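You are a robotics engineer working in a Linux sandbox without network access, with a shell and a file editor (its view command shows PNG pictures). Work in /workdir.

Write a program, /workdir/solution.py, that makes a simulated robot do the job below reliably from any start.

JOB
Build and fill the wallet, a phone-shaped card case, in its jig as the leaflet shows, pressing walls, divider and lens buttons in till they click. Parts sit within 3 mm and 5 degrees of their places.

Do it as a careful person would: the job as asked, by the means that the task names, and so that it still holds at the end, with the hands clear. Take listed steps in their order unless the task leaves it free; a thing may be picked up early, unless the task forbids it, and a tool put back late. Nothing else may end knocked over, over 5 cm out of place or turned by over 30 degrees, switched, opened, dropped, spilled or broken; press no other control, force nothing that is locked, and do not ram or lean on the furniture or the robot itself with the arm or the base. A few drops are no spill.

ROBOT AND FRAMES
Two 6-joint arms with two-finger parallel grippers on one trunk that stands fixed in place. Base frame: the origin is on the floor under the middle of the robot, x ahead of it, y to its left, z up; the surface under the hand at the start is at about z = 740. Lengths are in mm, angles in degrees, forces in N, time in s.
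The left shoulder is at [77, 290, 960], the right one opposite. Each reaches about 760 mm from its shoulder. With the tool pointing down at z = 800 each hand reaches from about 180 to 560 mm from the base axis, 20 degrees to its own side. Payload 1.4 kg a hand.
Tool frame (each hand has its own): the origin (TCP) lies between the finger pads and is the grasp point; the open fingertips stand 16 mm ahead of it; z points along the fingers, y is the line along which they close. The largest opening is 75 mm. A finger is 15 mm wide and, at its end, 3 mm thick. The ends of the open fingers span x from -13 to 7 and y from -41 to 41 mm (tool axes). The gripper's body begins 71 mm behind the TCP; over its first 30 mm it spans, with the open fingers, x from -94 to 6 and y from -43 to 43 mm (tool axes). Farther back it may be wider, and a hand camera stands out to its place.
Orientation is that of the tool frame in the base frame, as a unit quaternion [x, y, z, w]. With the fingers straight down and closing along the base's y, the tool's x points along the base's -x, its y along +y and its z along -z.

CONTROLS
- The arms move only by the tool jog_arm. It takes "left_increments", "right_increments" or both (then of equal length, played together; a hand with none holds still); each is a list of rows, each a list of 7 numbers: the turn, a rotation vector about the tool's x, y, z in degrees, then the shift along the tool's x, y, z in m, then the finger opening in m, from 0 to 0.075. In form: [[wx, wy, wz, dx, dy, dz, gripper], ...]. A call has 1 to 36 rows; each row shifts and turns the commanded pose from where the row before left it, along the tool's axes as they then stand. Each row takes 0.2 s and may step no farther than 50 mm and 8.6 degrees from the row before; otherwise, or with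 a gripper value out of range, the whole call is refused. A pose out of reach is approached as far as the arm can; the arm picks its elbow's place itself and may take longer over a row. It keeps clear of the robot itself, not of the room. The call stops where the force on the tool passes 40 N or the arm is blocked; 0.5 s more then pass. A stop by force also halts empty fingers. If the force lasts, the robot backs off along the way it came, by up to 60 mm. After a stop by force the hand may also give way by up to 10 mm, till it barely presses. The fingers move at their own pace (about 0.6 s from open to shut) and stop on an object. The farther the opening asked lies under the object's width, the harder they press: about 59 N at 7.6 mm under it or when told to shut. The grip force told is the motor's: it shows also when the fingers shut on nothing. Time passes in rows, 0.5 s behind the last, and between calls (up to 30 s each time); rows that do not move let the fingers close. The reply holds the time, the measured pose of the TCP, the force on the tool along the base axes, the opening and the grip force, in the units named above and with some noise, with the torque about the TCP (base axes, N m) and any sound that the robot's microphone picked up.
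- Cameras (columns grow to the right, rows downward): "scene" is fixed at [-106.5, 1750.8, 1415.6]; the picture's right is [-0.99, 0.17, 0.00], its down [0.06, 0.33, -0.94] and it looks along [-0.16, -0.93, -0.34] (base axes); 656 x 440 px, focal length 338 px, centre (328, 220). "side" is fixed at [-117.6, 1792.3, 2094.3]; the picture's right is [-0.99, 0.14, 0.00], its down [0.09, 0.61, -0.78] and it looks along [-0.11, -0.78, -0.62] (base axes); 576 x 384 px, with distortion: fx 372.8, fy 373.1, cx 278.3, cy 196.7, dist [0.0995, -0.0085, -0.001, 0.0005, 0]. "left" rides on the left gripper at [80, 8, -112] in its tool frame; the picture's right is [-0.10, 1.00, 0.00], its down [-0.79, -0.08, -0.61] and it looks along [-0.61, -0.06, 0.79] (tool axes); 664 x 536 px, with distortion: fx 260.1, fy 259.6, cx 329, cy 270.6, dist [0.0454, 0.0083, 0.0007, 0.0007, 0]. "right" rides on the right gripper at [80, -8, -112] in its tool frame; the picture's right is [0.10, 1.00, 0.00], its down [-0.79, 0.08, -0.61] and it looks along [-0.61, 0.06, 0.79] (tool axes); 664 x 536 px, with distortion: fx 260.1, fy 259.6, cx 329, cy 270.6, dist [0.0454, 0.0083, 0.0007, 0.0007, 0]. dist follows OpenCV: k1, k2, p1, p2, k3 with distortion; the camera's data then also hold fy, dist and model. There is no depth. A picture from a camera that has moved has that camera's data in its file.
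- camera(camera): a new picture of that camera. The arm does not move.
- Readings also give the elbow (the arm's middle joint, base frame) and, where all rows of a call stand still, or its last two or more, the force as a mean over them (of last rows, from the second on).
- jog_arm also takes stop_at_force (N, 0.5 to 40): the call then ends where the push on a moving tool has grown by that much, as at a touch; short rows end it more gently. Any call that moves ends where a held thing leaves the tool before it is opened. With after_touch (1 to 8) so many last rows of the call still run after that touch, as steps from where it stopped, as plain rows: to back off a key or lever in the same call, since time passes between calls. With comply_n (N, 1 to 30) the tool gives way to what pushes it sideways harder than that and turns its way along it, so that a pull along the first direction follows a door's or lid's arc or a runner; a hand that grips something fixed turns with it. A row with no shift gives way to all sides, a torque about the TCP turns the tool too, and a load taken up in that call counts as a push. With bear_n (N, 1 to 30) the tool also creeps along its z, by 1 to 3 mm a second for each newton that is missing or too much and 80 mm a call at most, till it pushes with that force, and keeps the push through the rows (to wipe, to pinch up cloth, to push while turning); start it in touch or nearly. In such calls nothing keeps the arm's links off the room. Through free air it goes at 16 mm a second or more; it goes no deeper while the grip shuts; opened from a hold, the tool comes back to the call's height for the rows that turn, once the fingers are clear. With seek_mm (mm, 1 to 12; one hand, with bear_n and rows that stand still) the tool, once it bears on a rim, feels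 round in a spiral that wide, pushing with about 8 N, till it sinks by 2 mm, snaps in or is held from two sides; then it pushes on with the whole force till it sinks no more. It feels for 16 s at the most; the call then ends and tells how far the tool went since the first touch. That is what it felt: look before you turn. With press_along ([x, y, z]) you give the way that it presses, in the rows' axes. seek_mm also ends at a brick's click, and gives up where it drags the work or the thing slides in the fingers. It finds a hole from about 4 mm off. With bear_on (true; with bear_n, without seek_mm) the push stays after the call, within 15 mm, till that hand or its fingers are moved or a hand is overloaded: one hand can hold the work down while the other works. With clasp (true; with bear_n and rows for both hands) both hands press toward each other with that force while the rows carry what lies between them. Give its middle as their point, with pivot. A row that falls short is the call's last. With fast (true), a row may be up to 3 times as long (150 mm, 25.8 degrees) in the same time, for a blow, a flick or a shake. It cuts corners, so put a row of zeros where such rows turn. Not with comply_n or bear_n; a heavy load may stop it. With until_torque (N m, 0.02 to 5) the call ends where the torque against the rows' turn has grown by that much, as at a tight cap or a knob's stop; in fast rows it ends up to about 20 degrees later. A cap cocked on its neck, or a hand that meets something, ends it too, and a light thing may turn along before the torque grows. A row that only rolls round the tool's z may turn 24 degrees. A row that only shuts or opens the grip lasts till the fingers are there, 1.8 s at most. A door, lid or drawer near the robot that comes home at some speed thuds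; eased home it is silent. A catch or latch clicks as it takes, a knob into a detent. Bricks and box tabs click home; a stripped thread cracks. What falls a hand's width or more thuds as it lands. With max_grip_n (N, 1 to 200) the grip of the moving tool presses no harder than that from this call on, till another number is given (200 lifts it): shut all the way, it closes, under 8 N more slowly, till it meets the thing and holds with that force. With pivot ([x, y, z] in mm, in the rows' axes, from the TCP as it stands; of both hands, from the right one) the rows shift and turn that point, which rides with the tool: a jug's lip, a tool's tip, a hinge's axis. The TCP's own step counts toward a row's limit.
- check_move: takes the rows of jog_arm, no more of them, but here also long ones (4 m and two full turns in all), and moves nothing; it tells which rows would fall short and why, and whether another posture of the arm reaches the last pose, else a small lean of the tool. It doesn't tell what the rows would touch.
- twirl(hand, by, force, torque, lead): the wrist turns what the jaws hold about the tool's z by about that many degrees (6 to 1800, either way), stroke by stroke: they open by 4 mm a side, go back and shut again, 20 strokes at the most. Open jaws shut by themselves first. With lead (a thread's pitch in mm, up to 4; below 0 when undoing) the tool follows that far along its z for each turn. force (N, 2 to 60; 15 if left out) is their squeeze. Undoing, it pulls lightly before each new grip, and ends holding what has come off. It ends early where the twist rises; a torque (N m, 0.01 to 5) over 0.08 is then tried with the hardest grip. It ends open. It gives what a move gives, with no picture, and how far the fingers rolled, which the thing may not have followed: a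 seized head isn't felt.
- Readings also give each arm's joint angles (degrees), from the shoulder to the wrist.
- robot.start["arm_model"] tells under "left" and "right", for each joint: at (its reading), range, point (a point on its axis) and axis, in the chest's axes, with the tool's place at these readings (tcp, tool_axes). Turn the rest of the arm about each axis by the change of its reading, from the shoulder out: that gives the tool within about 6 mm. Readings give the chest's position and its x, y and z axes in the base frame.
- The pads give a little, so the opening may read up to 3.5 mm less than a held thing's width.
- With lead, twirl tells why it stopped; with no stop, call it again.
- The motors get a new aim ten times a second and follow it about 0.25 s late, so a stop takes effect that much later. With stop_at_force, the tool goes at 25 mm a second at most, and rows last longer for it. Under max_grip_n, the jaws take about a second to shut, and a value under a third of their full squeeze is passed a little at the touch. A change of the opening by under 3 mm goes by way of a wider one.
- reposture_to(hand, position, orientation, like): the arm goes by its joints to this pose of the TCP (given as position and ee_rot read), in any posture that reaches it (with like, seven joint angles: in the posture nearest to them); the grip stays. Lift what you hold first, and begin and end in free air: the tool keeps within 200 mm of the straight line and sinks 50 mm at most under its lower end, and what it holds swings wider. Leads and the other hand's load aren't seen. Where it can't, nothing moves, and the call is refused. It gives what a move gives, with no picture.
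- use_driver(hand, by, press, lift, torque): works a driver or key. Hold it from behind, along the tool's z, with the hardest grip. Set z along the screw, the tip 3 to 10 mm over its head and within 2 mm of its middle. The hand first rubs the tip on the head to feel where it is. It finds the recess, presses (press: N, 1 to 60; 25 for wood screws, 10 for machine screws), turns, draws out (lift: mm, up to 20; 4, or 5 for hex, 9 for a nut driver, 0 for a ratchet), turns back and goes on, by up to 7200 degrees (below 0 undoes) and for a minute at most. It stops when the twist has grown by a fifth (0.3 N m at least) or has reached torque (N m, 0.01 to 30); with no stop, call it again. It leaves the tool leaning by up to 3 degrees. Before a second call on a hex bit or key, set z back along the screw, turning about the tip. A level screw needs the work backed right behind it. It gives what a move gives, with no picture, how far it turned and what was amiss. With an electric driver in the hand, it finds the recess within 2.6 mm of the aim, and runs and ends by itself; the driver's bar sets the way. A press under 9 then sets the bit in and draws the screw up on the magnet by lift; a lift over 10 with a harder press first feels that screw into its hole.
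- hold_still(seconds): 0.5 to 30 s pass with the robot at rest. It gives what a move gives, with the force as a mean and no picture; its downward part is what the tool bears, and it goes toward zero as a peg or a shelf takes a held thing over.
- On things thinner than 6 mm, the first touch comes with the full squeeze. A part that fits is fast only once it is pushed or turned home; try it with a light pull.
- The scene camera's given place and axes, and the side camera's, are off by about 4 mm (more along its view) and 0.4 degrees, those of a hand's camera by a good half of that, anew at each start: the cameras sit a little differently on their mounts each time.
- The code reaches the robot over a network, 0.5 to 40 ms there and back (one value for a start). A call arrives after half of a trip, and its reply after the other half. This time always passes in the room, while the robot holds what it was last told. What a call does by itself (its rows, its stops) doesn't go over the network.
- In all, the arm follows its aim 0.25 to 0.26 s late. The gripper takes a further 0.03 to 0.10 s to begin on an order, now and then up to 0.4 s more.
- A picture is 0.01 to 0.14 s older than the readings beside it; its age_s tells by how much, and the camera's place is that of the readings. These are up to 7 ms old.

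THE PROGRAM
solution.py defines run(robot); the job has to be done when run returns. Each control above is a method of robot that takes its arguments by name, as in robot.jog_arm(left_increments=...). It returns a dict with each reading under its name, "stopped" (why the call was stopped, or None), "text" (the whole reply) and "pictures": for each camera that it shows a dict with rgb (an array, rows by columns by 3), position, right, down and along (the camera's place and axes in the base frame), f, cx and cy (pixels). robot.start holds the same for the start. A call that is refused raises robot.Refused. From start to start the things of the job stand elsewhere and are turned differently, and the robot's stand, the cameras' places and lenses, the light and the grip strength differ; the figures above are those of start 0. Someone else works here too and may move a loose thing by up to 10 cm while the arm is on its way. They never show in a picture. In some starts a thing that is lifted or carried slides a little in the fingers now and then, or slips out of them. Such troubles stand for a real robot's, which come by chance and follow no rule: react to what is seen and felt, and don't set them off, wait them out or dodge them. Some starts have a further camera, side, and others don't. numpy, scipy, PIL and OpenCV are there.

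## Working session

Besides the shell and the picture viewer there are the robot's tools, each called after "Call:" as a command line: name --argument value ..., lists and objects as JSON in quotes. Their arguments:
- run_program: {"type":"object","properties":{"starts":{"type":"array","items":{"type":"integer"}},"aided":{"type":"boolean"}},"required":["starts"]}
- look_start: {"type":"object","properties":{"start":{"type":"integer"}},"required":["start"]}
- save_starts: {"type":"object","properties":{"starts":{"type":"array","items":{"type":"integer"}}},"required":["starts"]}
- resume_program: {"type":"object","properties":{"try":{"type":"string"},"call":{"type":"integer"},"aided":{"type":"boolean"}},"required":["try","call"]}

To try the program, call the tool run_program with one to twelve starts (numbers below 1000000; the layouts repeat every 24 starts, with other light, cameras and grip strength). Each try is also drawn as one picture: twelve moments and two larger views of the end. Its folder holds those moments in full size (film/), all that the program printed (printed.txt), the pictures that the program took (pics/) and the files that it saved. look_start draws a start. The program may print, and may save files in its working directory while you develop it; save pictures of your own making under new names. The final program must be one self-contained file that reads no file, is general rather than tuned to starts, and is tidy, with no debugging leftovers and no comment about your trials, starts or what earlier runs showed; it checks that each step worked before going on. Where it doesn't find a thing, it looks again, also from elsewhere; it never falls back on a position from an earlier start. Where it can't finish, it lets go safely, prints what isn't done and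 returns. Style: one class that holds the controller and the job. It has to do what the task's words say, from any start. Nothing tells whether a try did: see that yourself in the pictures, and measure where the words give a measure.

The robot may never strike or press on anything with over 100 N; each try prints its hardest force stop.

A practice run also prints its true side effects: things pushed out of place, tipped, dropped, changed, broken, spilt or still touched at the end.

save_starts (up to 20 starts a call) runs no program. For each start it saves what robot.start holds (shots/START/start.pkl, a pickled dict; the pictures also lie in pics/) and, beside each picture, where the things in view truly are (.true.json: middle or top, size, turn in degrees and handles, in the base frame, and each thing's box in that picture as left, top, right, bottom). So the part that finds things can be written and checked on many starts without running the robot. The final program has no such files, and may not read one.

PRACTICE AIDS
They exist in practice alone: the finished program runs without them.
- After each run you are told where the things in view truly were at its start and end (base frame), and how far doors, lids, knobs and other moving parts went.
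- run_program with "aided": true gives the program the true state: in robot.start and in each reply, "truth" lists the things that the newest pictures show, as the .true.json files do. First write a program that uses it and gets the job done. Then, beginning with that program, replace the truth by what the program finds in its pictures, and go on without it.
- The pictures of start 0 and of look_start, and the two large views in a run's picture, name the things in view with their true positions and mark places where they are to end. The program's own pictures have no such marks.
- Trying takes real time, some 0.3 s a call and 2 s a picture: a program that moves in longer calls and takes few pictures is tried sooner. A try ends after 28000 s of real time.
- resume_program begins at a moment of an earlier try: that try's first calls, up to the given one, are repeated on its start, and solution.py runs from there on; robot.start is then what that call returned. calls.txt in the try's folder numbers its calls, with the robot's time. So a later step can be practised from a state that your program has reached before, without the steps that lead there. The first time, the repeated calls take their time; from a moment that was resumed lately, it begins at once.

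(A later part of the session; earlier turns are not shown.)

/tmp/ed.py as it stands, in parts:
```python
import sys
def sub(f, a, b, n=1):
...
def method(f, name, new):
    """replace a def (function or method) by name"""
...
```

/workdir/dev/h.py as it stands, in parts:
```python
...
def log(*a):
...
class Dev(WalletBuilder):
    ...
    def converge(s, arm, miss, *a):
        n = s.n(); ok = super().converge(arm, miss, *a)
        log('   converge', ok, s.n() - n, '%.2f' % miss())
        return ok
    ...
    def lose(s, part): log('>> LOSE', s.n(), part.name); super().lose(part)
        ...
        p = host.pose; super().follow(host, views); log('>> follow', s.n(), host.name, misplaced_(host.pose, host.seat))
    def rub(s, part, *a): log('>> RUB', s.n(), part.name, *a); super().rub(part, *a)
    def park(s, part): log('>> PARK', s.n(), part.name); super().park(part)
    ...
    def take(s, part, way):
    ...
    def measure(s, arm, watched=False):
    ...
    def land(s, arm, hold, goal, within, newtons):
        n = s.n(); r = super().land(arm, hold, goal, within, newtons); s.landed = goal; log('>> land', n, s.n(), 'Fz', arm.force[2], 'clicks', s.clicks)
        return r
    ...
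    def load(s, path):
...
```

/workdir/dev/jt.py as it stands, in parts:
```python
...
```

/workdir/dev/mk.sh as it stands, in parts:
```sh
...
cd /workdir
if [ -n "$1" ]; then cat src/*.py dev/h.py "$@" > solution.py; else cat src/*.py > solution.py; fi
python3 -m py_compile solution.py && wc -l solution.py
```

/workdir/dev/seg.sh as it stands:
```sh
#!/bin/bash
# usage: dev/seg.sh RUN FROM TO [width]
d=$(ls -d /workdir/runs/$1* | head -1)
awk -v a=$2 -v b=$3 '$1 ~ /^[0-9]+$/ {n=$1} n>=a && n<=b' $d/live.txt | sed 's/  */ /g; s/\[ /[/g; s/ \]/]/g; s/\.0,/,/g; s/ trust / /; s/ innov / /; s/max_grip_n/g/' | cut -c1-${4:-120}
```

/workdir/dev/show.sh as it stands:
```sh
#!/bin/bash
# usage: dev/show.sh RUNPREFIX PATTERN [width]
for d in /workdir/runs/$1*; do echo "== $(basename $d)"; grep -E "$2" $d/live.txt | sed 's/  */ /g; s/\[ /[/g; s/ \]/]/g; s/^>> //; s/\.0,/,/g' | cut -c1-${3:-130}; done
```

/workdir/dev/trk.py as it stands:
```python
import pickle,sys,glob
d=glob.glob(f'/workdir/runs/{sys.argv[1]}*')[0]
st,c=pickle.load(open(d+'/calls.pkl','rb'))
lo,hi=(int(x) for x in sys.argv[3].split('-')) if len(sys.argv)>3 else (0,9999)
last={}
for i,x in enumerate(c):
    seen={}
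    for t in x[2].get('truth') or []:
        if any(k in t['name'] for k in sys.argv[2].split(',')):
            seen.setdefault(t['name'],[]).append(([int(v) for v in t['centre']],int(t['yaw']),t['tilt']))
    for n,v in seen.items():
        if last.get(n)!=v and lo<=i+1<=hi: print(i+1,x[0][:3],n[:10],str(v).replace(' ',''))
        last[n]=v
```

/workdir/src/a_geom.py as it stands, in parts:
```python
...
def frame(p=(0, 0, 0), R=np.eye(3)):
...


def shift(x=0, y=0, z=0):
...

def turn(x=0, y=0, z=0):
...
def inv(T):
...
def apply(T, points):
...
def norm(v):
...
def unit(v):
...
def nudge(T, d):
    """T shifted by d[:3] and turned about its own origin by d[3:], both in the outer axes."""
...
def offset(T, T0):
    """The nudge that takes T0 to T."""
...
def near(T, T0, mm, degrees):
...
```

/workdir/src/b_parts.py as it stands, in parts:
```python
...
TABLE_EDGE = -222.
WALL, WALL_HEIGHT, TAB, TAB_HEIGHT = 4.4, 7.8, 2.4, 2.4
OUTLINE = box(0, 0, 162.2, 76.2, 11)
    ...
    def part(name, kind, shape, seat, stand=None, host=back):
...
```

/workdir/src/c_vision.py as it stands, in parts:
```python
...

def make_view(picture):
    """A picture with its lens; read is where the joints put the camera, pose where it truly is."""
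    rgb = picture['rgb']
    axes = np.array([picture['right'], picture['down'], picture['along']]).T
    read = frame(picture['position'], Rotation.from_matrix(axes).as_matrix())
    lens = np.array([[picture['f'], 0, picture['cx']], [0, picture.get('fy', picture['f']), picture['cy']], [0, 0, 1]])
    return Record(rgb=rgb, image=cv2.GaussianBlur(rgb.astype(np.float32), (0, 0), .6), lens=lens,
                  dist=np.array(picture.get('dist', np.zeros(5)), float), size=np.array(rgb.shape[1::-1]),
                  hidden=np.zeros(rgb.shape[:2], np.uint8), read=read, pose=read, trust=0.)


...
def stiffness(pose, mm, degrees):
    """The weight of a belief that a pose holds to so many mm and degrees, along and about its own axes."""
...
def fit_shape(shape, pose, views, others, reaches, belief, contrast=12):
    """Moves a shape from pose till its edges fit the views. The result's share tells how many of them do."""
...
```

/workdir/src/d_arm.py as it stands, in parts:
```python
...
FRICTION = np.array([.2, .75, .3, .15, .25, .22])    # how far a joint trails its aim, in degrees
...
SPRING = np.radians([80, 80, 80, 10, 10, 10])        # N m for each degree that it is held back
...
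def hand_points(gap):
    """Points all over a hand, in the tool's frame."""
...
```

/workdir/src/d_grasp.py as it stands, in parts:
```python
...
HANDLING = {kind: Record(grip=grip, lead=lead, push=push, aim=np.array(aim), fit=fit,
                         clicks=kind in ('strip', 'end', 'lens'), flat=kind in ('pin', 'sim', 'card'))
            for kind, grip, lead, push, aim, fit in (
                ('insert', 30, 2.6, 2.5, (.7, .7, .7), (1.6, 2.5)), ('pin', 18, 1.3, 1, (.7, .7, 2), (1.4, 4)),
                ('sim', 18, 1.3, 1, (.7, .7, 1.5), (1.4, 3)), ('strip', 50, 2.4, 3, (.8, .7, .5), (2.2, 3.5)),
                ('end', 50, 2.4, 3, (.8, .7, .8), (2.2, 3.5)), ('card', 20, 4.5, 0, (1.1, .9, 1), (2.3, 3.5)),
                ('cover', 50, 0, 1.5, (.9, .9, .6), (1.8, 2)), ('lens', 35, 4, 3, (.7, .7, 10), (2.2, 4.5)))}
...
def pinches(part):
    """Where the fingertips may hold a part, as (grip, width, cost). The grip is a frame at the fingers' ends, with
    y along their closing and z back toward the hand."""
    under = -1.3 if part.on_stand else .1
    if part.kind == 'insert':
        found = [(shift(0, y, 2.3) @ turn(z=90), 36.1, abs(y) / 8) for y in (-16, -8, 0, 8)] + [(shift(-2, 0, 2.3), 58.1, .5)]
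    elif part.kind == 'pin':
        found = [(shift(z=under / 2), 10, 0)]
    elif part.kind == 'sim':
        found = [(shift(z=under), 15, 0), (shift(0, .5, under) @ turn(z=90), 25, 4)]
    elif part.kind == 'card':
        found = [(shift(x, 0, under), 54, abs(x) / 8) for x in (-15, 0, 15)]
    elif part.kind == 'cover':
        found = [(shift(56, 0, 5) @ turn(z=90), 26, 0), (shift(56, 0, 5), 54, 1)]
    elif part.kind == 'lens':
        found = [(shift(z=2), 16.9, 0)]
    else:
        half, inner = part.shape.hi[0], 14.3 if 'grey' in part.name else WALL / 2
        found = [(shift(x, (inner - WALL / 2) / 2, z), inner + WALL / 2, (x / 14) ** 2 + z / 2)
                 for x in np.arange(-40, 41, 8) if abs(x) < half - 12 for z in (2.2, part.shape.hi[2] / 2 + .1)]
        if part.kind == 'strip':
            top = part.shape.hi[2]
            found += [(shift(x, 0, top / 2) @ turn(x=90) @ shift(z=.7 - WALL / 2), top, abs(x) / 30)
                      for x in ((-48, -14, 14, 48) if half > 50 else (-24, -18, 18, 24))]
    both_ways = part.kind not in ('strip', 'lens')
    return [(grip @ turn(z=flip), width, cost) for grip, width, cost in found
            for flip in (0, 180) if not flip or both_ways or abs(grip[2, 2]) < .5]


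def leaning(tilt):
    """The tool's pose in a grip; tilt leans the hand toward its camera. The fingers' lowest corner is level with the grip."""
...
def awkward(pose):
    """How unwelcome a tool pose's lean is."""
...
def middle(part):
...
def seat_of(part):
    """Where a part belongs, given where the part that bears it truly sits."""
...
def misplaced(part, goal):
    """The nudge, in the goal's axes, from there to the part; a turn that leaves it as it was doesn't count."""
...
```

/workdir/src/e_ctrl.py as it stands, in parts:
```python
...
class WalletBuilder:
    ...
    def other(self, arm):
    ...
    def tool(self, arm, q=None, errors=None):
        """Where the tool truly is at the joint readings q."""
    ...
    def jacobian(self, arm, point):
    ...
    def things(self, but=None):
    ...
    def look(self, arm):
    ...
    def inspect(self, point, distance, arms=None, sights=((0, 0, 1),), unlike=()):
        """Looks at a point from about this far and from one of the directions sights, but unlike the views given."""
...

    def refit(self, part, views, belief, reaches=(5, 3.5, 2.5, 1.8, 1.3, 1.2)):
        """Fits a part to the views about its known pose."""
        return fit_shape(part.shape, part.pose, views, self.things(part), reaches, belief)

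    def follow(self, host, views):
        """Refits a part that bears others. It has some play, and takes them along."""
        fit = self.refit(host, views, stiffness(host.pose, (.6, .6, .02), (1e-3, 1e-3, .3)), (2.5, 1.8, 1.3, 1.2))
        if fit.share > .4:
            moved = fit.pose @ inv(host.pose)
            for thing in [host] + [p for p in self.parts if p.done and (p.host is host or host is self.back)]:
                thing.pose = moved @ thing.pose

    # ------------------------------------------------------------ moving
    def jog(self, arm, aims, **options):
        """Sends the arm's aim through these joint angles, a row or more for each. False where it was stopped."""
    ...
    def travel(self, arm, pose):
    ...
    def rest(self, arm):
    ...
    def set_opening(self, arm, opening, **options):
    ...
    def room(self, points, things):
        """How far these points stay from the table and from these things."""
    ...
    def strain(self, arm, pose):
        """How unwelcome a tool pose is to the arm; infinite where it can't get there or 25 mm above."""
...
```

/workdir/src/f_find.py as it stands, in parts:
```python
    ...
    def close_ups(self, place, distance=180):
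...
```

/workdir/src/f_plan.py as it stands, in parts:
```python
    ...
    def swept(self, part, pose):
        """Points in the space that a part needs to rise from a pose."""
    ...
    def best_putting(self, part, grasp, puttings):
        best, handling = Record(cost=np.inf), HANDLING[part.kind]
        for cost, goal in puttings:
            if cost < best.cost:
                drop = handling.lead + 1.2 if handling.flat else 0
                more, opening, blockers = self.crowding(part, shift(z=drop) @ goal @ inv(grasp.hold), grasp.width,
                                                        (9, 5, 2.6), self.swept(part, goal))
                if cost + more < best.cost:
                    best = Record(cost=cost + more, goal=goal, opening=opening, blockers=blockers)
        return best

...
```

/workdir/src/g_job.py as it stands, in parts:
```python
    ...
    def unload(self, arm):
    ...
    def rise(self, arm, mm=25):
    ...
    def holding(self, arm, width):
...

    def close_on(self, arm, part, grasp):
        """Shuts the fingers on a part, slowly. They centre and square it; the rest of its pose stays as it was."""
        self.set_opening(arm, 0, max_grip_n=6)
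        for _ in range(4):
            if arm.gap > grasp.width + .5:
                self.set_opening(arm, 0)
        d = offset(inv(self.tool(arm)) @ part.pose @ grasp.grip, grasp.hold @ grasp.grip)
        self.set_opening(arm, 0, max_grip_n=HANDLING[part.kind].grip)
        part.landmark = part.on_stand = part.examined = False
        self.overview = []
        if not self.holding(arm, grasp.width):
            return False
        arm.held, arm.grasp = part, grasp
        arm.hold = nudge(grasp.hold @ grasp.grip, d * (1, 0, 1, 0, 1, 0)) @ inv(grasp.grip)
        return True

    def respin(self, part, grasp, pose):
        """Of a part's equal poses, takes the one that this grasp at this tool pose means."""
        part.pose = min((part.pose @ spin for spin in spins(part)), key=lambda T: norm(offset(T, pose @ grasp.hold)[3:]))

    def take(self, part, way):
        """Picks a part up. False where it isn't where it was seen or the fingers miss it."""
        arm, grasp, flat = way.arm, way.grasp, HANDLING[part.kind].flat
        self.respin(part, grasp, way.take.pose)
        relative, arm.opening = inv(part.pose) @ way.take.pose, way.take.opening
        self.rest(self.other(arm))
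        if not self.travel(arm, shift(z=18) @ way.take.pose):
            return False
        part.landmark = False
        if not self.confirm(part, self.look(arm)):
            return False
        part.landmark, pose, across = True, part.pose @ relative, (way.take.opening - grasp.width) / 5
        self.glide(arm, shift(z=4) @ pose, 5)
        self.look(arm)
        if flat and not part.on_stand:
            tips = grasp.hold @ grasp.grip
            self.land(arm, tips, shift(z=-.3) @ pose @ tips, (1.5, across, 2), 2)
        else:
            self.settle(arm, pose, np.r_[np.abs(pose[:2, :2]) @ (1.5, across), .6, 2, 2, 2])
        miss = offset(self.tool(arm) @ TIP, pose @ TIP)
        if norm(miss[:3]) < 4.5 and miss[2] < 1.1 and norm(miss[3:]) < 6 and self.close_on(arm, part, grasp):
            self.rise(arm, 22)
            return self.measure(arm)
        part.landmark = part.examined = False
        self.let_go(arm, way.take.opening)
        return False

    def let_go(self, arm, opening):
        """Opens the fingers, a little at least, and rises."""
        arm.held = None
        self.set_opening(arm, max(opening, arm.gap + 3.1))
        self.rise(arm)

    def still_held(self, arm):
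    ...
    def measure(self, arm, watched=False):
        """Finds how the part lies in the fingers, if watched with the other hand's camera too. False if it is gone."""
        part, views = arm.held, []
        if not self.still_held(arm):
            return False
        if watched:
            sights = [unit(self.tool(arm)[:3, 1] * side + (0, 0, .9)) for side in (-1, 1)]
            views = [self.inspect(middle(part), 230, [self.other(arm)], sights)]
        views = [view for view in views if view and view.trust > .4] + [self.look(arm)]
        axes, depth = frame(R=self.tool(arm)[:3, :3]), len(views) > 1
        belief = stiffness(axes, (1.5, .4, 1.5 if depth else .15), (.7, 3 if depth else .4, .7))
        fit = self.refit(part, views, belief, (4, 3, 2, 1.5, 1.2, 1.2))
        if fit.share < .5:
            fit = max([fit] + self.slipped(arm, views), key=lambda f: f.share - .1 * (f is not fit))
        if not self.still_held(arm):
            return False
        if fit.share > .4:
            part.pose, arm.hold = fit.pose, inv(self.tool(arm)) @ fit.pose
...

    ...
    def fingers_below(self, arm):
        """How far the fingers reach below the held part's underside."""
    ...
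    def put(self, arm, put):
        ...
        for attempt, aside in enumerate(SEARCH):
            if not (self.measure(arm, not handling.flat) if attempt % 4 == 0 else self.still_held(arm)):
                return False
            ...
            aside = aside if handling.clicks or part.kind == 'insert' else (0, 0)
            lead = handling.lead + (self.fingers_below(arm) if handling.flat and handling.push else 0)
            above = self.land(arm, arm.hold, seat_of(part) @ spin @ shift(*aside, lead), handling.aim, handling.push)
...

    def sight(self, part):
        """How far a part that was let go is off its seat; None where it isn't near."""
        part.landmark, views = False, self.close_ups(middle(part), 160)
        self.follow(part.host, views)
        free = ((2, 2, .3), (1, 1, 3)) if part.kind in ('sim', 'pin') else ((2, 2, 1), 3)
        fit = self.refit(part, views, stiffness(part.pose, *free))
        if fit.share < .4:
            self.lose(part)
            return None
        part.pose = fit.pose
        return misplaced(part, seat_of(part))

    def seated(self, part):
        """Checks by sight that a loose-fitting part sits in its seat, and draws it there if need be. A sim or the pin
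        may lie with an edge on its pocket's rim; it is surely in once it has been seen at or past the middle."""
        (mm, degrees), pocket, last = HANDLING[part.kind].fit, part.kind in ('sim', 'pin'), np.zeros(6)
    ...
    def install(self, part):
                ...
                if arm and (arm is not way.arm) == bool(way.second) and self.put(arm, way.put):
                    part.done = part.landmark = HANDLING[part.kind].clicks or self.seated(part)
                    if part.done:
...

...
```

```bash
cd /workdir && python3 dev/trk.py 024_start7 "long wall" 476-764 | cut -c1-90; dev/seg.sh 024_start7 477 481 150;  dev/seg.sh 024_start7 90 95; python3 dev/trk.py 024_start7 "red sim" 84-100; dev/seg.sh 024_start7 597 601; python3 dev/trk.py 024_start7 "yellow" 590-606
```

```text
477 jog long wall  [([440,-45,756],90,0),([509,-45,756],-90,0)]
505 jog long wall  [([441,-45,756],90,0),([509,-46,756],-90,0)]
507 jog long wall  [([441,-45,756],90,1),([509,-46,756],-90,0)]
508 jog long wall  [([441,-45,756],90,0),([509,-46,756],-90,0)]
511 jog long wall  [([441,-46,756],90,0),([509,-46,756],-90,0)]
520 jog long wall  [([440,-45,756],90,0),([509,-45,756],-90,0)]
581 jog long wall  [([441,-45,756],90,0),([509,-45,756],-90,0)]
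583 jog long wall  [([440,-45,756],90,0),([509,-45,756],-90,0)]
626 jog long wall  [([441,-45,756],90,0),([509,-45,756],-90,0)]
634 jog long wall  [([434,-45,754],90,124),([510,-45,756],-90,0)]
644 jog long wall  [([434,-45,754],90,123),([510,-45,756],-90,0)]
647 jog long wall  [([434,-45,753],90,116),([510,-45,756],-90,0)]
684 jog long wall  [([434,-45,754],90,125),([510,-45,756],-90,0)]
695 jog long wall  [([434,-45,754],90,124),([510,-45,756],-90,0)]
698 jog long wall  [([434,-45,754],90,122),([510,-45,756],-90,0)]
707 jog long wall  [([434,-45,754],90,121),([510,-45,756],-90,0)]
708 jog long wall  [([434,-45,753],90,115),([510,-45,756],-90,0)]
710 jog long wall  [([434,-45,753],90,116),([510,-45,756],-90,0)]
719 jog long wall  [([434,-45,753],90,115),([510,-45,756],-90,0)]
721 jog long wall  [([434,-45,753],90,116),([510,-45,756],-90,0)]
732 jog long wall  [([434,-45,753],90,115),([510,-45,756],-90,0)]
733 jog long wall  [([433,-45,753],90,115),([509,-45,756],-90,0)]
735 jog long wall  [([433,-45,753],90,116),([509,-45,756],-90,0)]
750 jog long wall  [([433,-45,753],90,115),([509,-45,756],-90,0)]
752 jog long wall  [([433,-45,753],90,116),([509,-45,756],-90,0)]
754 jog long wall  [([433,-45,753],90,115),([509,-45,756],-90,0)]
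757 jog long wall  [([433,-45,753],90,112),([510,-45,756],-90,0)]
758 jog long wall  [([433,-45,753],90,113),([510,-45,756],-90,0)]
477 jog l 5 tip [-8.23 -34.8 759.81] F [0.4 -1. 3.8] gap 3.3 50.8 heard: snap
>> land 474 477 Fz 3.8 clicks 3
478 jog l 4 tip [-8.62 -35.42 758.54] F [1.2 -1.2 9.8] gap 3.3 50.7 
479 jog l 2 tip [-7.32 -35.47 760.57] F [-0.9 0.2 -1.3] gap 3.3 50.6 
480 jog l 1 tip [-7.82 -34.49 759.59] F [1.3 -0.2 -0.5] gap 13.2 0.0 
481 jog l 7 tip [-9.47 -35.58 780.67] F [0.9 -0.2 -1.6] gap 13.2 0.0 
>> DONE 481 near long wall ([440, -45, 756.0], 90, 0) clock 876.7
KEEP k7 481
90 look r 0.75 [-0.07 0.18 -0.09 0.06 -0.04 0.03]
 converge True 4 0.32
91 jog r 1 {'g': 6} tip [-55.16 -87.63 759.36] F [-1.1 -0.1 -0.5] gap 14.7 6.5 
92 jog r 1 {'g': 18} tip [-55.17 -87.62 759.45] F [-0.5 0.5 0.1] gap 14.1 18.1 
93 jog r 6 tip [-54.56 -87.51 778.93] F [-1. -0.8 -1.7] gap 14.1 18.1 
94 look r 0.75 [0.01 -0.1 -0.04 0.03 -0.02 0.03]
 refit red sim 1 share 0.52 n 20 moved [0.18 0.08 -0.02 -0.01 0.02 0.08]
>> measure 94 True False changed [0.18 -0.08 -0. -0.02 -0.02 -0.08]
>> took 94 True gap 14.1 [0.4 -0.08 -0.02 -0.02 0.07 -0.08]
95 jog r 11 tip [52.37 16.24 799.41] F [-5.5 -1.6 0.9] gap 0.0 0.1 stopped in row 9 (right hand): the held thing left th
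>> LOSE 95 red sim
91 jog red sim ca [([388,10,757],-91,1)]
93 jog red sim ca [([387,10,776],-91,1)]
95 jog red sim ca [([487,-89,757],-92,0)]
597 jog r 1 {'g': 6} tip [250.04 -89.53 759.97] F [1.1 1. -0.3] gap 53.4 5.6 
598 jog r 1 {'g': 20} tip [249.83 -89.54 759.97] F [-0.2 0.4 0.4] gap 53.1 18.2 
599 jog r 6 tip [249.59 -89.01 782.16] F [0.1 -0.5 -2.2] gap 53.1 18.0 
600 look r 0.65 [0.76 -0.53 -0.28 -0.1 -0.04 -0.06]
 refit yellow card 1 share 0.81 n 183 moved [-0.28 -0.07 0.12 -0.22 -0.11 0.32]
>> measure 600 True False changed [-0.29 0.07 -0.08 -0.26 0.11 -0.29]
>> took 600 True gap 53.1 [-0.37 0.07 0.47 -0.26 0.34 -0.29]
601 jog r 16 tip [250.49 -87.51 800.73] F [-2.2 0.4 0.3] gap 37.5 0.1 stopped in row 4 (right hand): the held thing left
>> LOSE 601 yellow card
597 jog yellow tra [([385,-295,757],-90,0)]
599 jog yellow tra [([385,-295,778],-90,0)]
601 jog yellow tra [([384,-295,756],-91,0)]
```

```bash
cd /workdir && dev/seg.sh 024_start3 77 84 130| grep -v "look r"; dev/seg.sh 024_start3 113 131 130 | grep -v "look r"; python3 dev/trk.py 024_start3 "red sim,insert" 113-135
```

```text
77 jog r 9 tip [-53.22 -87.22 757.3] F [1.5 1.8 -1.2] gap 28.2 0.1 
78 jog r 9 tip [-53.19 -87.89 759.39] F [0.3 0.5 -1.1] gap 28.2 0.0 
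79 jog r 9 tip [-53.83 -87.01 759.45] F [1.2 1.8 0.] gap 28.2 0.1 
80 jog r 9 tip [-52.89 -87.99 758.25] F [0.2 -0.6 0.] gap 28.2 0.0 
 converge True 7 0.74
82 jog r 1 {'g': 6} tip [-52.75 -87.49 758.05] F [0.4 0.5 -0.2] gap 14.6 6.2 
83 jog r 1 {'g': 18} tip [-52.64 -88. 758.17] F [-0.3 -0.5 0.4] gap 14.0 17.7 
84 jog r 6 tip [-51.57 -87.83 778.46] F [0.6 0.6 -0.6] gap 14.0 17.8 
113 jog r 9 tip [55.04 18.64 767.63] F [-1.4 -2.3 0.2] gap 14.0 17.8 
 converge True 2 0.98
115 jog r 5 tip [56.6 17.35 761.55] F [1.5 -0.5 1.7] gap 14.0 17.4 
>> land 112 115 Fz 1.7 clicks 0
>> at [0.46 0.26 -0.8 0.1 -0.01 -0.1]
 refit insert 1 share 0.74 n 141 moved [-0.06 -0.02 0. 0. 0. 0.]
>> follow 116 insert [0.55 0.33 -0.07]
117 jog r 2 tip [57.87 17.16 762.69] F [-1. -1.3 -0.7] gap 14.0 17.5 
118 jog r 1 tip [57.91 18.49 762.44] F [-2.4 -1.3 0.4] gap 19.8 0.1 
119 jog r 7 tip [56.61 17.53 787.8] F [-1.4 -0.5 -1.2] gap 19.4 0.1 
120 jog r 8 tip [26.89 17.39 795.92] F [0.3 -0.3 1.2] gap 10.4 0.0 
122 jog r 17 tip [49.3 42.37 794.69] F [0.6 -0.4 1.3] gap 10.4 0.1 
 refit insert 2 share 0.71 n 403 moved [-0.09 -0.02 0. 0. -0. -0.04]
>> follow 123 insert [0.45 0.31 -0.1]
 refit red sim 2 share 0.76 n 78 moved [1.86 0.64 0.12 -0.11 -0.16 0.44]
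>> sight 123 [1.94 0.66 0.11 -0.11 -0.16 0.48] ([393, -100, 757.0], -90, 4)
>> RUB 123 red sim [-2.91 -1.64]
124 jog r 7 tip [55.28 23.11 772.63] F [1. 0. 1.2] gap 0.0 38.4 
126 jog r 9 tip [54.11 22.63 764.59] F [-2.1 -1.9 0.4] gap 0.0 38.7 
 converge True 2 0.38
128 jog r 5 tip [55.27 21.43 761.74] F [-2.6 -2.1 3.] gap 0.0 38.9 
>> land 125 128 Fz 3.0 clicks 0
129 jog r 5 tip [48.92 18.11 761.45] F [1.3 -0.8 2.9] gap 0.0 38.9 
130 jog r 2 tip [49.47 18.83 762.05] F [0.7 0.7 0.1] gap 0.0 38.8 
131 jog r 7 tip [49.98 18.38 787.27] F [-0.3 -0.3 -1.7] gap 0.0 38.8 
113 jog red sim ca [([394,-98,765],-90,5)]
115 jog red sim ca [([393,-100,760],-90,5)]
117 jog red sim ca [([392,-100,760],-90,5)]
118 jog red sim ca [([393,-100,757],-90,4)]
128 jog red sim ca [([392,-100,757],-90,4)]
```

```bash
cd /workdir && python3 - <<'E'
import pickle
st,c=pickle.load(open('runs/024_start7/calls.pkl','rb'))
g={'left':75,'right':75}
for i,(n,kw,r,_) in enumerate(c):
    if n!='jog_arm': continue
    a='left' if 'left_increments' in kw else 'right'; ask=kw[a+'_increments'][-1][-1]*1000
    if abs(ask-g[a]-3.1)<.3: print(i+1,g[a],round(ask,1),r[a+'_finger_gap'],c[i+1][2].get(a+'_finger_gap'),round(r['clock']-t,1),r[a+'_force'])
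    g[a]=r[a+'_finger_gap']; t=r['clock']
E
dev/seg.sh 024_start7 630 635 130 | grep -v "look r"; dev/seg.sh 024_start7 396 447 130 | grep -E "land|  at|measure|heard|follow|jog r [1-5] " | cut -c1-90
```

```text
129 24.3 27.4 27.3 27.3 0.7 [-0.6, -0.4, 0.3]
237 24.3 27.4 27.3 27.3 1.2 [-0.3, -0.6, 0.6]
275 14.1 17.2 17.1 17.1 1.6 [0.4, 0.9, 0.9]
313 9.0 12.1 12.0 12.0 1.2 [-1.0, -0.1, 0.3]
634 53.1 56.2 55.8 55.8 2.3 [-0.2, 0.5, 0.9]
684 53.1 56.2 56.4 56.4 2.3 [-2.8, -2.3, -0.3]
757 67.5 70.6 70.5 70.5 1.7 [1.2, 0.7, 0.7]
630 jog r 9 tip [-18.94 0.98 762.55] F [1.6 1.1 1.6] gap 53.1 17.8 
 converge True 6 0.46
632 jog r 5 tip [-17.18 -1.34 758.47] F [-1.4 -0.9 -0.5] gap 53.1 17.9 
>> land 625 632 Fz -0.5 clicks 5
>> at [0.28 -0.06 1.02 -0.04 -0.09 -0.13]
 refit back 1 share 0.00 n 0 moved [0.03 0.16 -0. -0. 0. -0.04]
>> follow 633 back [-0.23 -0.59 -0.15]
634 jog r 1 tip [-17.5 -2.05 758.71] F [-0.2 0.5 0.9] gap 55.8 0.2 heard: pop
635 jog r 7 tip [-16.97 -1.68 781.86] F [-0.9 -0.2 -0.7] gap 55.8 0.1 
411 jog r 5 tip [-1.73 38.88 762.93] F [2.6 1.3 2.6] gap 3.3 51.2 right hand out of reach,
>> land 389 411 Fz 2.6 clicks 1
>> follow 412 back [-0.46 -0.63 0.16]
413 jog r 2 tip [-2.09 39.49 761.75] F [-0.9 -0.4 0.5] gap 3.3 51.5 
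422 jog r 5 tip [-2.36 34.75 763.06] F [-3.4 -2.8 0.8] gap 3.3 51.6 right hand out of reac
>> land 413 422 Fz 0.8 clicks 1
>> follow 423 back [-0.48 -0.39 0.22]
424 jog r 2 tip [-5.64 37.47 770.] F [6.2 3.4 -0.6] gap 3.3 50.7 
436 jog r 5 tip [-3.48 34.78 765.14] F [-1.7 -0.5 0.5] gap 3.3 51.5 right hand out of reac
>> land 424 436 Fz 0.5 clicks 1
>> follow 437 back [-0.51 -0.35 0.24]
438 jog r 2 tip [-3.68 35.34 766.67] F [-1.2 -1.3 0.] gap 3.3 51.1 
>> measure 441 True True changed [0.18 -0.37 1.11 -0.04 0.18 0.04]
443 jog r 5 tip [-2.34 33.95 759.8] F [-6.6 -3.7 0.8] gap 3.3 50.9 heard: snap
>> land 441 443 Fz 0.8 clicks 2
444 jog r 4 tip [-2.72 33.2 758.73] F [0.3 0.6 6.9] gap 3.3 50.7 
445 jog r 2 tip [-3.15 33.94 760.21] F [-1.3 -1. 0.4] gap 3.3 51.0 
446 jog r 1 tip [-3.22 33.86 760.21] F [0. 0.1 0.2] gap 13.2 0.0 
```

```bash
cd /workdir && grep -h "out of reach" runs/024_start7/live.txt | cut -c1-330 | head -4; grep -c "out of reach" runs/024_start7/live.txt; python3 dev/jt.py 024_start7 right 409-411; grep -E "converge" runs/024_start7/live.txt | awk '{printf "%s%s ", ($2=="True"?"":"F"), $3}'; dev/seg.sh 024_start7 390 410 | grep jog | cut -c1-70
```

```text
387 jog r 5  tip [ -2.42  35.29 764.72] F [-0.5  0.2  0.6] gap 3.3 50.6  right hand out of reach, approached as far as the arm can: row 4 (row 4: the arm would meet the other arm; short by 7.0 mm and 1.0 degrees)
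390 jog r 9  tip [ -2.6   37.74 762.68] F [-6.1 -4.2  1.3] gap 3.3 50.7  right hand out of reach, approached as far as the arm can: row 1 (row 1: the arm would meet the other arm; short by 7.0 mm and 1.0 degrees)
391 jog r 9  tip [ -2.8   37.86 762.88] F [-3.8 -2.   0.8] gap 3.3 50.5  right hand out of reach, approached as far as the arm can: row 1 (row 1: the arm would meet the other arm; short by 7.0 mm and 1.0 degrees)
392 jog r 9  tip [ -2.71  38.07 762.76] F [-4.8 -3.1  1. ] gap 3.3 50.9  right hand out of reach, approached as far as the arm can: row 1 (row 1: the arm would meet the other arm; short by 6.0 mm and 1.0 degrees)
24
409 jog 754.9 [ 29.64  65.2  -40.22 -34.12  13.11  60.  ] [515.3, -40.2, 776.6] [1.7, 1.3, 3.9] 3.3
410 cam [515.31 -40.12 776.61]
411 jog 755.8 [ 29.64  65.19 -40.19 -34.18  13.11  60.  ] [515.4, -40.2, 776.6] [2.6, 1.3, 2.6] 3.3
10 4 6 4 1 6 2 2 3 3 2 2 2 1 4 2 4 2 3 2 2 4 12 7 2 F21 8 11 1 7 2 3 4 1 2 3 2 10 6 4 2 6 2 6 6 4 3 2 2 3 4 390 jog r 9 tip [-2.6 37.74 762.68] F [-6.1 -4.2 1.3] gap 3.3 50.7 rig
391 jog r 9 tip [-2.8 37.86 762.88] F [-3.8 -2. 0.8] gap 3.3 50.5 righ
392 jog r 9 tip [-2.71 38.07 762.76] F [-4.8 -3.1 1.] gap 3.3 50.9 rig
393 jog r 9 tip [-2.71 38.16 762.76] F [-3.7 -2. 1.4] gap 3.3 50.9 rig
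394 jog r 9 tip [-2.61 38.16 762.76] F [-4.4 -0.7 1.5] gap 3.3 50.8 ri
395 jog r 9 tip [-2.61 38.26 762.76] F [-3.8 -2.3 1.4] gap 3.3 50.5 ri
396 jog r 9 tip [-2.61 38.26 762.76] F [-3.7 -1.5 0.5] gap 3.3 50.7 ri
397 jog r 9 tip [-2.52 38.26 762.76] F [-4.3 -2.2 1.4] gap 3.3 50.7 ri
398 jog r 9 tip [-2.42 38.26 762.76] F [-3.6 -2.4 0.9] gap 3.3 51.3 ri
399 jog r 9 tip [-2.42 38.35 762.76] F [-3.6 -1.5 1.6] gap 3.3 50.9 ri
400 jog r 9 tip [-2.42 38.35 762.76] F [-4.2 -2.1 1.] gap 3.3 50.7 rig
401 jog r 9 tip [-2.42 38.35 762.76] F [-4.1 -1.3 1.3] gap 3.3 51.4 ri
402 jog r 9 tip [-2.33 38.47 762.76] F [-3.2 -2. 1.3] gap 3.3 50.9 rig
403 jog r 9 tip [-0.76 38.11 762.99] F [-0.5 -0.4 0.5] gap 3.3 50.9 
404 jog r 9 tip [-0.68 39.03 762.67] F [6.3 2.8 3.] gap 3.3 51.4 right
405 jog r 9 tip [-0.69 38.91 762.48] F [2.9 2.3 4.5] gap 3.3 51.3 righ
406 jog r 9 tip [-0.69 39.01 762.48] F [1.6 2.1 4.2] gap 3.3 50.7 righ
407 jog r 9 tip [-0.69 39.1 762.48] F [1.9 1.6 3.4] gap 3.3 50.8 right
408 jog r 9 tip [-0.68 39.2 762.49] F [1.3 0.9 2.9] gap 3.3 51.1 right
409 jog r 9 tip [-0.66 39.21 762.49] F [1.7 1.3 3.9] gap 3.3 51.2 righ
```

```bash
cd /workdir
cat > /tmp/p2.py <<'E'
exec(open('/workdir/dev/ed.py').read())
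sub('src/d_grasp.py','''    under = -1.3 if part.on_stand else .1
''','''    depths = ((-1.3, 0), (.1, 6))
''')
sub('src/d_grasp.py',"found = [(shift(z=under / 2), 10, 0)]","found = [(shift(z=z / 2), 10, cost) for z, cost in depths]")
sub('src/d_grasp.py',"found = [(shift(z=under), 15, 0), (shift(0, .5, under) @ turn(z=90), 25, 4)]","found = [(shift(z=z) @ turn(z=angle), width, cost + angle / 20) for z, cost in depths for angle, width in ((0, 15), (90, 25))]")
sub('src/d_grasp.py',"found = [(shift(x, 0, under), 54, abs(x) / 8) for x in (-15, 0, 15)]","found = [(shift(x, 0, z), 54, cost + abs(x) / 8) for z, cost in depths for x in (-15, 0, 15)]")
sub('src/d_grasp.py',"('card', 20, 4.5, 0, (1.1, .9, 1), (2.3, 3.5))","('card', 20, 9, 0, (1.3, 1.3, 1), (2.2, 3.5))")
sub('src/b_parts.py',"WALL, WALL_HEIGHT, TAB, TAB_HEIGHT = 4.4, 7.8, 2.4, 2.4","WALL, WALL_HEIGHT, TAB, TAB_HEIGHT, POCKET = 4.4, 7.8, 2.4, 2.4, 1.3")
sub('src/d_grasp.py',"('pin', 18, 1.3, 1,","('pin', 18, POCKET, 1,")
sub('src/d_grasp.py',"('sim', 18, 1.3, 1,","('sim', 18, POCKET, 1,")
sub('src/f_plan.py',"drop = handling.lead + 1.2 if handling.flat else 0","drop = handling.lead + .2 - grasp.grip[2, 3] if handling.flat else 0")
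sub('src/f_plan.py',"(9, 5, 2.6), self.swept(part, goal))","(2.6,) if handling.flat else (9, 5, 2.6), self.swept(part, goal))")
sub('src/g_job.py',"(self.fingers_below(arm) if handling.flat and handling.push else 0)","(self.fingers_below(arm) if handling.flat else 0)")
sub('src/g_job.py',"self.measure(arm, not handling.flat) if","self.measure(arm, True) if")
sub('src/g_job.py',"arm.gap + 3.1","arm.gap + 3.5")
sub('src/g_job.py','''            views = [self.inspect(middle(part), 230, [self.other(arm)], sights)]
''','''            views = [self.inspect(middle(part), 190, [self.other(arm)], sights)]
''')
sub('src/g_job.py','''        if not self.still_held(arm):
            return False
        if fit.share > .4:
            part.pose, arm.hold = fit.pose, inv(self.tool(arm)) @ fit.pose
        return True
''','''        if fit.share > .4:
            part.pose, arm.hold = fit.pose, inv(self.tool(arm)) @ fit.pose
        self.rest(self.other(arm))
        return self.still_held(arm)
''')
sub('src/g_job.py','''        self.set_opening(arm, 0, max_grip_n=6)
        for _ in range(4):
            if arm.gap > grasp.width + .5:
                self.set_opening(arm, 0)
        d = offset(inv(self.tool(arm)) @ part.pose @ grasp.grip, grasp.hold @ grasp.grip)
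        self.set_opening(arm, 0, max_grip_n=HANDLING[part.kind].grip)
        part.landmark = part.on_stand = part.examined = False
        self.overview = []
        if not self.holding(arm, grasp.width):
            return False
        arm.held, arm.grasp = part, grasp
        arm.hold = nudge(grasp.hold @ grasp.grip, d * (1, 0, 1, 0, 1, 0)) @ inv(grasp.grip)
        return True
''','''        part.landmark = part.on_stand = part.examined = False
        self.overview = []
        self.ease_shut(arm, grasp.width - 3, grasp.width + .5)
        if arm.gap < grasp.width - 2:
            return False
        d = offset(inv(self.tool(arm)) @ part.pose @ grasp.grip, grasp.hold @ grasp.grip)
        self.set_opening(arm, 0, max_grip_n=HANDLING[part.kind].grip)
        if not self.holding(arm, grasp.width):
            return False
        arm.held, arm.grasp = part, grasp
        arm.hold = nudge(grasp.hold @ grasp.grip, d * (1, 0, 1, 0, 1, 0)) @ inv(grasp.grip)
        return True
''')
sub('src/g_job.py','''    def close_on(self, arm, part, grasp):''','''    def ease_shut(self, arm, opening, enough):
        for _ in range(4):
            if arm.gap > enough:
                self.set_opening(arm, opening, max_grip_n=6)

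    def close_on(self, arm, part, grasp):''')
sub('src/g_job.py',"if flat and not part.on_stand:","if flat and grasp.grip[2, 3] >= 0:")
sub('src/g_job.py','''        self.let_go(arm, way.take.opening)
        return False
''','''        if flat and arm.gap < grasp.width - 2:
            self.rise(arm)
        else:
            self.let_go(arm, way.take.opening)
        return False
''')
method('src/g_job.py','rub','''
    def touch(self, part, grips, opening, within, newtons):
        """Sets the fingertips down in the handiest of these grips. Gives the arm, and the grip in its tool's frame."""
        options = []
        for arm, grip, tilt in itertools.product(self.arms, grips, (0, -7.5, 7.5, 15, 22.5, 30)):
            pose = grip @ leaning(tilt)
            cramped = self.room(apply(shift(z=1) @ pose, hand_points(opening)), self.things(part)) < 0
            options.append((awkward(pose) + self.strain(arm, pose) + (tilt / 15) ** 2 + 20 * cramped, arm, grip, pose))
        _, arm, grip, pose = min(options, key=lambda option: option[0])
        arm.opening, tips = opening, inv(pose) @ grip
        self.rest(self.other(arm))
        self.travel(arm, shift(z=12) @ pose)
        self.look(arm)
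        self.land(arm, tips, grip, within, newtons)
        return arm, tips

    def rub(self, part, stroke):
        """Presses lightly on a part with shut fingertips and draws it by a stroke (x, y)."""
        top = apply(part.pose, (0, 0, 4 if part.kind == 'cover' else part.shape.hi[2]))
        arm, tips = self.touch(part, [shift(*top) @ turn(z=angle) for angle in range(0, 360, 45)], 0., (2, 2, 5), 1.5)
        J = self.jacobian(arm, tips[:3, 3])
        move = np.linalg.solve(J, np.r_[stroke, 0, 0, 0, 0])
        move += np.degrees(unit(stroke) @ J[:2]) * 1.2 / 1000 / SPRING + np.tanh(move / .05) * FRICTION / 2
        self.jog(arm, [arm.aim + share * move for share in (.4, .6, .8, 1, 1)])
        self.unload(arm)
        self.rise(arm)

    def tuck(self, part, miss, axis):
        """Closes the fingers across a pocket along one of its axes, which pushes a sim off the rim."""
        width, centre = 2 * part.shape.hi[axis], seat_of(part) @ shift(*miss[:2] / 2, POCKET)
        grips = [centre @ turn(z=90 * (axis - 1) + flip) for flip in (0, 180)]
        arm, _ = self.touch(part, grips, width + abs(miss[axis]) + 2.6, (1.5, .7, 1.5), 1)
        self.ease_shut(arm, width - 2.5, width - 2)
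        if arm.gap > width - 2:
            self.set_opening(arm, arm.gap + 3.5)
        self.rise(arm)
''')
method('src/g_job.py','sight','''
    def sight(self, part):
        """How far a part that was let go is off its seat; None where it isn't near."""
        part.landmark, views = False, self.close_ups(middle(part), 160)
        self.follow(part.host, views)
        free = ((2, 2, .3), (1, 1, 3)) if part.kind in ('sim', 'pin') else ((2, 2, 1), 3)
        seeds = [seat_of(part) @ shift(x, y) for x, y in ((0, 0), (3, 3), (-3, 3), (3, -3), (-3, -3))]
        fit = max((fit_shape(part.shape, seed, views, self.things(part), REACHES, stiffness(seed, *free)) for seed in seeds),
                  key=lambda f: f.share * f.count ** .25)
        if fit.share < .45:
            self.lose(part)
            return None
        part.pose = fit.pose
        return misplaced(part, seat_of(part))
''')
method('src/g_job.py','seated','''
    def seated(self, part, patience):
        """Checks by sight that a loose-fitting part sits in its seat, and moves it there if it is close. A sim or
        the pin may lie with an edge on its pocket's rim, which shows only by its being off the middle."""
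        (mm, degrees), tucked = HANDLING[part.kind].fit, np.zeros(2)
        for attempt in range(6):
            miss = self.sight(part)
            if miss is None or norm(miss[:3]) > (4.5 if part.kind == 'sim' else 9):
                return False
            sits = norm(miss[:3]) < mm and norm(miss[3:]) < degrees
            excess = np.abs(miss[:2]) + (0, .1 * abs(miss[5])) - (.75, .5) - np.minimum(.3 * tucked + .1 * patience, .55)
            if sits and (excess.max() < 0 or part.kind not in ('sim', 'pin')):
                part.pose = seat_of(part) @ shift(*miss[:2]) @ turn(z=miss[5])
                return True
            if attempt == 5 or part.kind in ('pin', 'insert'):
                break
            if part.kind == 'sim':
                tucked[excess.argmax()] += 1
                self.tuck(part, miss, excess.argmax())
            else:
                self.rub(part, -seat_of(part)[:2, :2] @ miss[:2])
        return False
''')
sub('src/g_job.py',"or self.seated(part)","or self.seated(part, attempt)")
sub('src/e_ctrl.py',"reaches=(5, 3.5, 2.5, 1.8, 1.3, 1.2)","reaches=REACHES")
sub('src/c_vision.py','''def make_view(picture):''','''REACHES = (5, 3.5, 2.5, 1.8, 1.3, 1.2)    # how many pixels an edge is sought from its place, round by round


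def make_view(picture):''')
sub('dev/h.py',"    def rub(s, part, *a)","    def tuck(s, part, *a): log('>> TUCK', s.n(), a[1]); super().tuck(part, *a)\n    def rub(s, part, *a)")
sub('dev/h.py',"s.landed = goal;","s.landed = goal if arm.held else None;")
sub('dev/h.py',"        log('   converge'","        log('   converge'")
E
python3 /tmp/p2.py; dev/mk.sh dev/full.py /tmp/cfg.py; python3 dev/planall.py "[3,7]" 2>&1 | cut -c1-150
```

```text
1965 solution.py
3 [375 -45] r9 r6 r6 r6 l12 r5 l5 l5 r10 r3 r3 r3 r2 r3 8s
7 [475 -45] r18 r8 r7 r7 l14 r10 r6 l7 (8:14)r9 r5 r5 r5 r9 r6 11s
```

Call:
run_program --starts '[3,7]' --aided true

```text
start 3: the program ran to its end; ended at 1652 s after 850 calls; force stops 0; side effects: none; picture: runs/025_start3/film.png
truly, at the start (base frame, mm): sim pocket insert middle [459.0, -45.0, 759.0], turned 0.0 degrees; red sim card middle [287.0, 10.0, 756.0], turned -90.0 degrees; green sim card middle [287.0, -45.0, 756.0], turned -90.0 degrees; orange eject pin middle [287.0, -103.0, 757.0], turned -90.0 degrees; yellow travel card middle [283.0, -295.0, 756.0], turned -90.0 degrees; purple travel card middle [363.0, -295.0, 756.0], turned -90.0 degrees; blue wallet cover middle [455.0, -248.0, 761.0], turned -90.0 degrees; long wall strip middle [229.0, 49.0, 751.0], turned -175.0 degrees; long wall strip middle [407.0, 278.0, 751.0], turned -54.0 degrees; white end wall middle [465.0, 31.0, 753.0], turned -130.0 degrees; grey end wall middle [229.0, -92.0, 748.0], turned -51.0 degrees; divider strip middle [479.0, 261.0, 753.0], turned 159.0 degrees; black lens button middle [217.0, -207.0, 745.0], turned 160.0 degrees; black lens button middle [347.0, -410.0, 745.0], turned -74.0 degrees; slotted wallet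 back middle [375.0, -45.0, 751.0], turned -90.0 degrees; wallet parts board middle [375.0, -45.0, 748.0], turned -90.0 degrees
truly, at the end (base frame, mm): sim pocket insert middle [375.0, -100.0, 754.0], turned -91.0 degrees; yellow travel card middle [375.0, -28.0, 754.0], turned -91.0 degrees; purple travel card middle [374.0, -29.0, 755.0], turned -90.0 degrees; blue wallet cover middle [375.0, -46.0, 765.0], turned -90.0 degrees; long wall strip middle [409.0, -46.0, 756.0], turned -90.0 degrees; long wall strip middle [341.0, -46.0, 756.0], turned -90.0 degrees; white end wall middle [375.0, -113.0, 756.0], turned -90.0 degrees; grey end wall middle [375.0, 21.0, 756.0], turned -90.0 degrees; divider strip middle [375.0, -77.0, 755.0], turned -90.0 degrees; black lens button middle [363.0, -102.0, 771.0], turned -95.0 degrees; black lens button middle [387.0, -102.0, 771.0], turned 150.0 degrees; wallet parts board middle [375.0, -46.0, 748.0], turned -90.0 degrees; slotted wallet back middle [375.0, -46.0, 751.0], turned -90.0 degrees
The wallet is built and filled.
calls 850 real 1644 s in calls 1472 s

start 7: the program ran to its end; ended at 443 s after 191 calls; force stops 0; side effects: none; picture: runs/025_start7/film.png
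truly, at the start (base frame, mm): sim pocket insert middle [559.0, -45.0, 759.0], turned 0.0 degrees; red sim card middle [387.0, 10.0, 756.0], turned -90.0 degrees; green sim card middle [387.0, -45.0, 756.0], turned -90.0 degrees; orange eject pin middle [387.0, -103.0, 757.0], turned -90.0 degrees; yellow travel card middle [383.0, -295.0, 756.0], turned -90.0 degrees; purple travel card middle [463.0, -295.0, 756.0], turned -90.0 degrees; blue wallet cover middle [555.0, -248.0, 761.0], turned -90.0 degrees; long wall strip middle [487.0, 46.0, 756.0], turned -170.0 degrees; long wall strip middle [363.0, 57.0, 753.0], turned -171.0 degrees; white end wall middle [533.0, 245.0, 753.0], turned 94.0 degrees; grey end wall middle [468.0, 156.0, 757.0], turned -118.0 degrees; divider strip middle [443.0, 261.0, 753.0], turned -90.0 degrees; black lens button middle [637.0, -338.0, 745.0], turned -137.0 degrees; black lens button middle [398.0, 101.0, 754.0], turned 147.0 degrees; slotted wallet back middle [475.0, -45.0, 751.0], turned -90.0 degrees; wallet parts board middle [475.0, -45.0, 748.0], turned -90.0 degrees
truly, at the end (base frame, mm): sim pocket insert middle [359.0, -240.0, 755.0], turned -94.0 degrees; red sim card middle [375.0, -239.0, 757.0], turned -94.0 degrees; green sim card middle [387.0, -45.0, 756.0], turned -90.0 degrees; orange eject pin middle [387.0, -103.0, 757.0], turned -90.0 degrees; yellow travel card middle [383.0, -292.0, 759.0], turned -89.0 degrees; purple travel card middle [463.0, -295.0, 756.0], turned -90.0 degrees; blue wallet cover middle [555.0, -248.0, 761.0], turned -90.0 degrees; long wall strip middle [487.0, 46.0, 756.0], turned -170.0 degrees; long wall strip middle [363.0, 57.0, 753.0], turned -171.0 degrees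; white end wall middle [533.0, 245.0, 753.0], turned 94.0 degrees; grey end wall middle [468.0, 156.0, 757.0], turned -118.0 degrees; divider strip middle [443.0, 261.0, 753.0], turned -90.0 degrees; black lens button middle [637.0, -338.0, 745.0], turned -137.0 degrees; black lens button middle [398.0, 101.0, 754.0], turned 147.0 degrees; wallet parts board middle [475.0, -45.0, 748.0], turned -90.0 degrees; slotted wallet back middle [474.0, -45.0, 751.0], turned -90.0 degrees
Not done: red sim, green sim, eject pin, divider, far long wall, near long wall, grey end wall, white end wall, yellow card, purple card, cover, far lens, near lens
calls 191 real 487 s in calls 353 s
```

```bash
cd /workdir && dev/show.sh 025 'took.*False|  at |sight|DONE|FAIL|RUB|TUCK|LOSE|PARK|ASIDE|HAND|Error|pop' 100
```

```text
== 025_start3
at [0.91 -0.71 -2.2 -0.24 -0.27 -0.17]
sight 69 [0.58 -0.38 0.01 -0.29 -0.26 -0.04] ([374, -99, 754.0], -90, 0)
DONE 69 insert ([374, -99, 754.0], -90, 0) clock 162.5
at [-0.12 0.23 -0.22 -0.08 -0.06 0.09]
sight 100 [0.47 -0.63 0.11 -0.64 -0.19 0.16] ([391, -98, 756.0], -90, 0)
TUCK 100 1
sight 112 [0.47 -0.46 0.19 -0.39 -0.2 -0.18] ([392, -98, 756.0], -90, 0)
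DONE 112 red sim ([392, -98, 756.0], -90, 0) clock 234.5
at [-0.41 -0.76 -0.02 0.15 0.15 0.21]
at [-0.47 0.44 -0.18 0.03 0.08 0.02]
sight 149 [-0.3 -0.04 0.15 0.03 0.1 2.82] ([374, -97, 756.0], -90, 0)
DONE 149 green sim ([374, -97, 756.0], -90, 0) clock 296.3
at [0.09 0.01 -0.31 0.07 0.15 -0.09]
sight 180 [-0.23 0.02 -0.07 -0.04 0.5 0.04] ([356, -98, 757.0], -90, 0)
DONE 180 eject pin ([356, -98, 757.0], -90, 0) clock 350.2
DONE 220 divider ([375, -76, 755.0], -90, 0) clock 424.9
DONE 249 far long wall ([410, -46, 756.0], -90, 0) clock 484.2
273 jog l 9 tip [-1.06 -34.59 764.41] F [1.6 -1.9 -0.6] gap 3.4 50.0 heard: pop
DONE 284 near long wall ([341, -45, 756.0], -90, 0) clock 554.1
at [-2.11 1.64 5.4 0.55 0.15 0.23]
at [-2.23 1.51 5.08 0.66 0.06 0.06]
at [-1.94 2.49 5.18 0.42 0.19 0.1]
at [-1.85 1.62 5.14 0.33 0.2 0.05]
at [-2.75 1.52 4.94 0.48 0.21 0.13]
at [-0.13 1.89 4.64 0.37 -0.03 -0.06]
at [-0.53 1.57 4.41 0.53 -0.13 0.12]
at [-1.25 3.53 4.18 0.8 -0.08 0.01]
at [1.36 3.74 4.5 0.65 -0.41 -0.14]
at [-0.06 3.46 4.33 0.9 -0.22 0.06]
at [-0.19 4.24 4.21 1.03 -0.38 0.11]
at [0.49 2.73 4.53 0.44 -0.22 -0.12]
ASIDE 550
DONE 620 grey end wall ([376, 22, 756.0], -90, 0) clock 1207.1
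DONE 666 white end wall ([375, -113, 756.0], -90, 0) clock 1300.9
at [2.64 -2.34 -2.72 -0.37 -0.5 -0.06]
at [0.66 -1.64 -1.5 -0.17 -0.19 -0.09]
at [-0.81 -0.19 1.62 0.27 0.25 -0.09]
sight 705 [-1.11 -0.14 -0.61 0.97 0.22 -0.54] ([375, -28, 754.0], -91, 0)
DONE 705 yellow card ([375, -28, 754.0], -91, 0) clock 1369.4
at [0.05 -0.14 0.73 0.17 0.12 0.08]
sight 738 [0.78 -0.53 -0.16 0.38 0.64 0.19] ([374, -29, 755.0], -90, 0)
DONE 738 purple card ([374, -29, 755.0], -90, 0) clock 1430.3
760 jog r 5 tip [55.78 0.34 769.83] F [-0.4 0. 0.7] gap 25.0 46.0 heard: pop, snap
sight 767 [-0.79 0.25 -1.54 -0.37 -0.26 -0.24] ([375, -45, 765.0], -90, 0)
DONE 767 cover ([375, -45, 765.0], -90, 0) clock 1483.6
DONE 798 far lens ([386, -102, 771.0], 150, 0) clock 1548.2
at [0.14 0.91 -2.99 0.27 -0.05 0.]
at [0.85 1.14 -2.75 0.32 -0.14 -0.]
at [-0.26 0.29 -1.23 0.22 -0.1 -0.]
DONE 849 near lens ([363, -102, 771.0], -95, 0) clock 1645.5
== 025_start7
took 57 False gap 49.2 
at [-0.21 -0.83 -1.31 -0.21 -0.02 -0.08]
sight 94 [0.06 -0.31 0.21 -0.06 0.06 -0.01] ([474, -99, 754.0], -90, 0)
DONE 94 insert ([474, -99, 754.0], -90, 0) clock 214.4
at [0.4 -0.41 -0.46 0.01 0.05 -0.01]
LOSE 132 red sim
sight 132 None ([515, -76, 793.0], -150, 11)
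LOSE 158 red sim
PARK 190 red sim
PARK 190 red sim
PARK 190 red sim
PARK 190 red sim
PARK 190 red sim
PARK 190 red sim
PARK 190 red sim
PARK 190 red sim
PARK 190 red sim
FAILED 190 red sim ([375, -239, 757.0], -94, 9) clock 421.6
```

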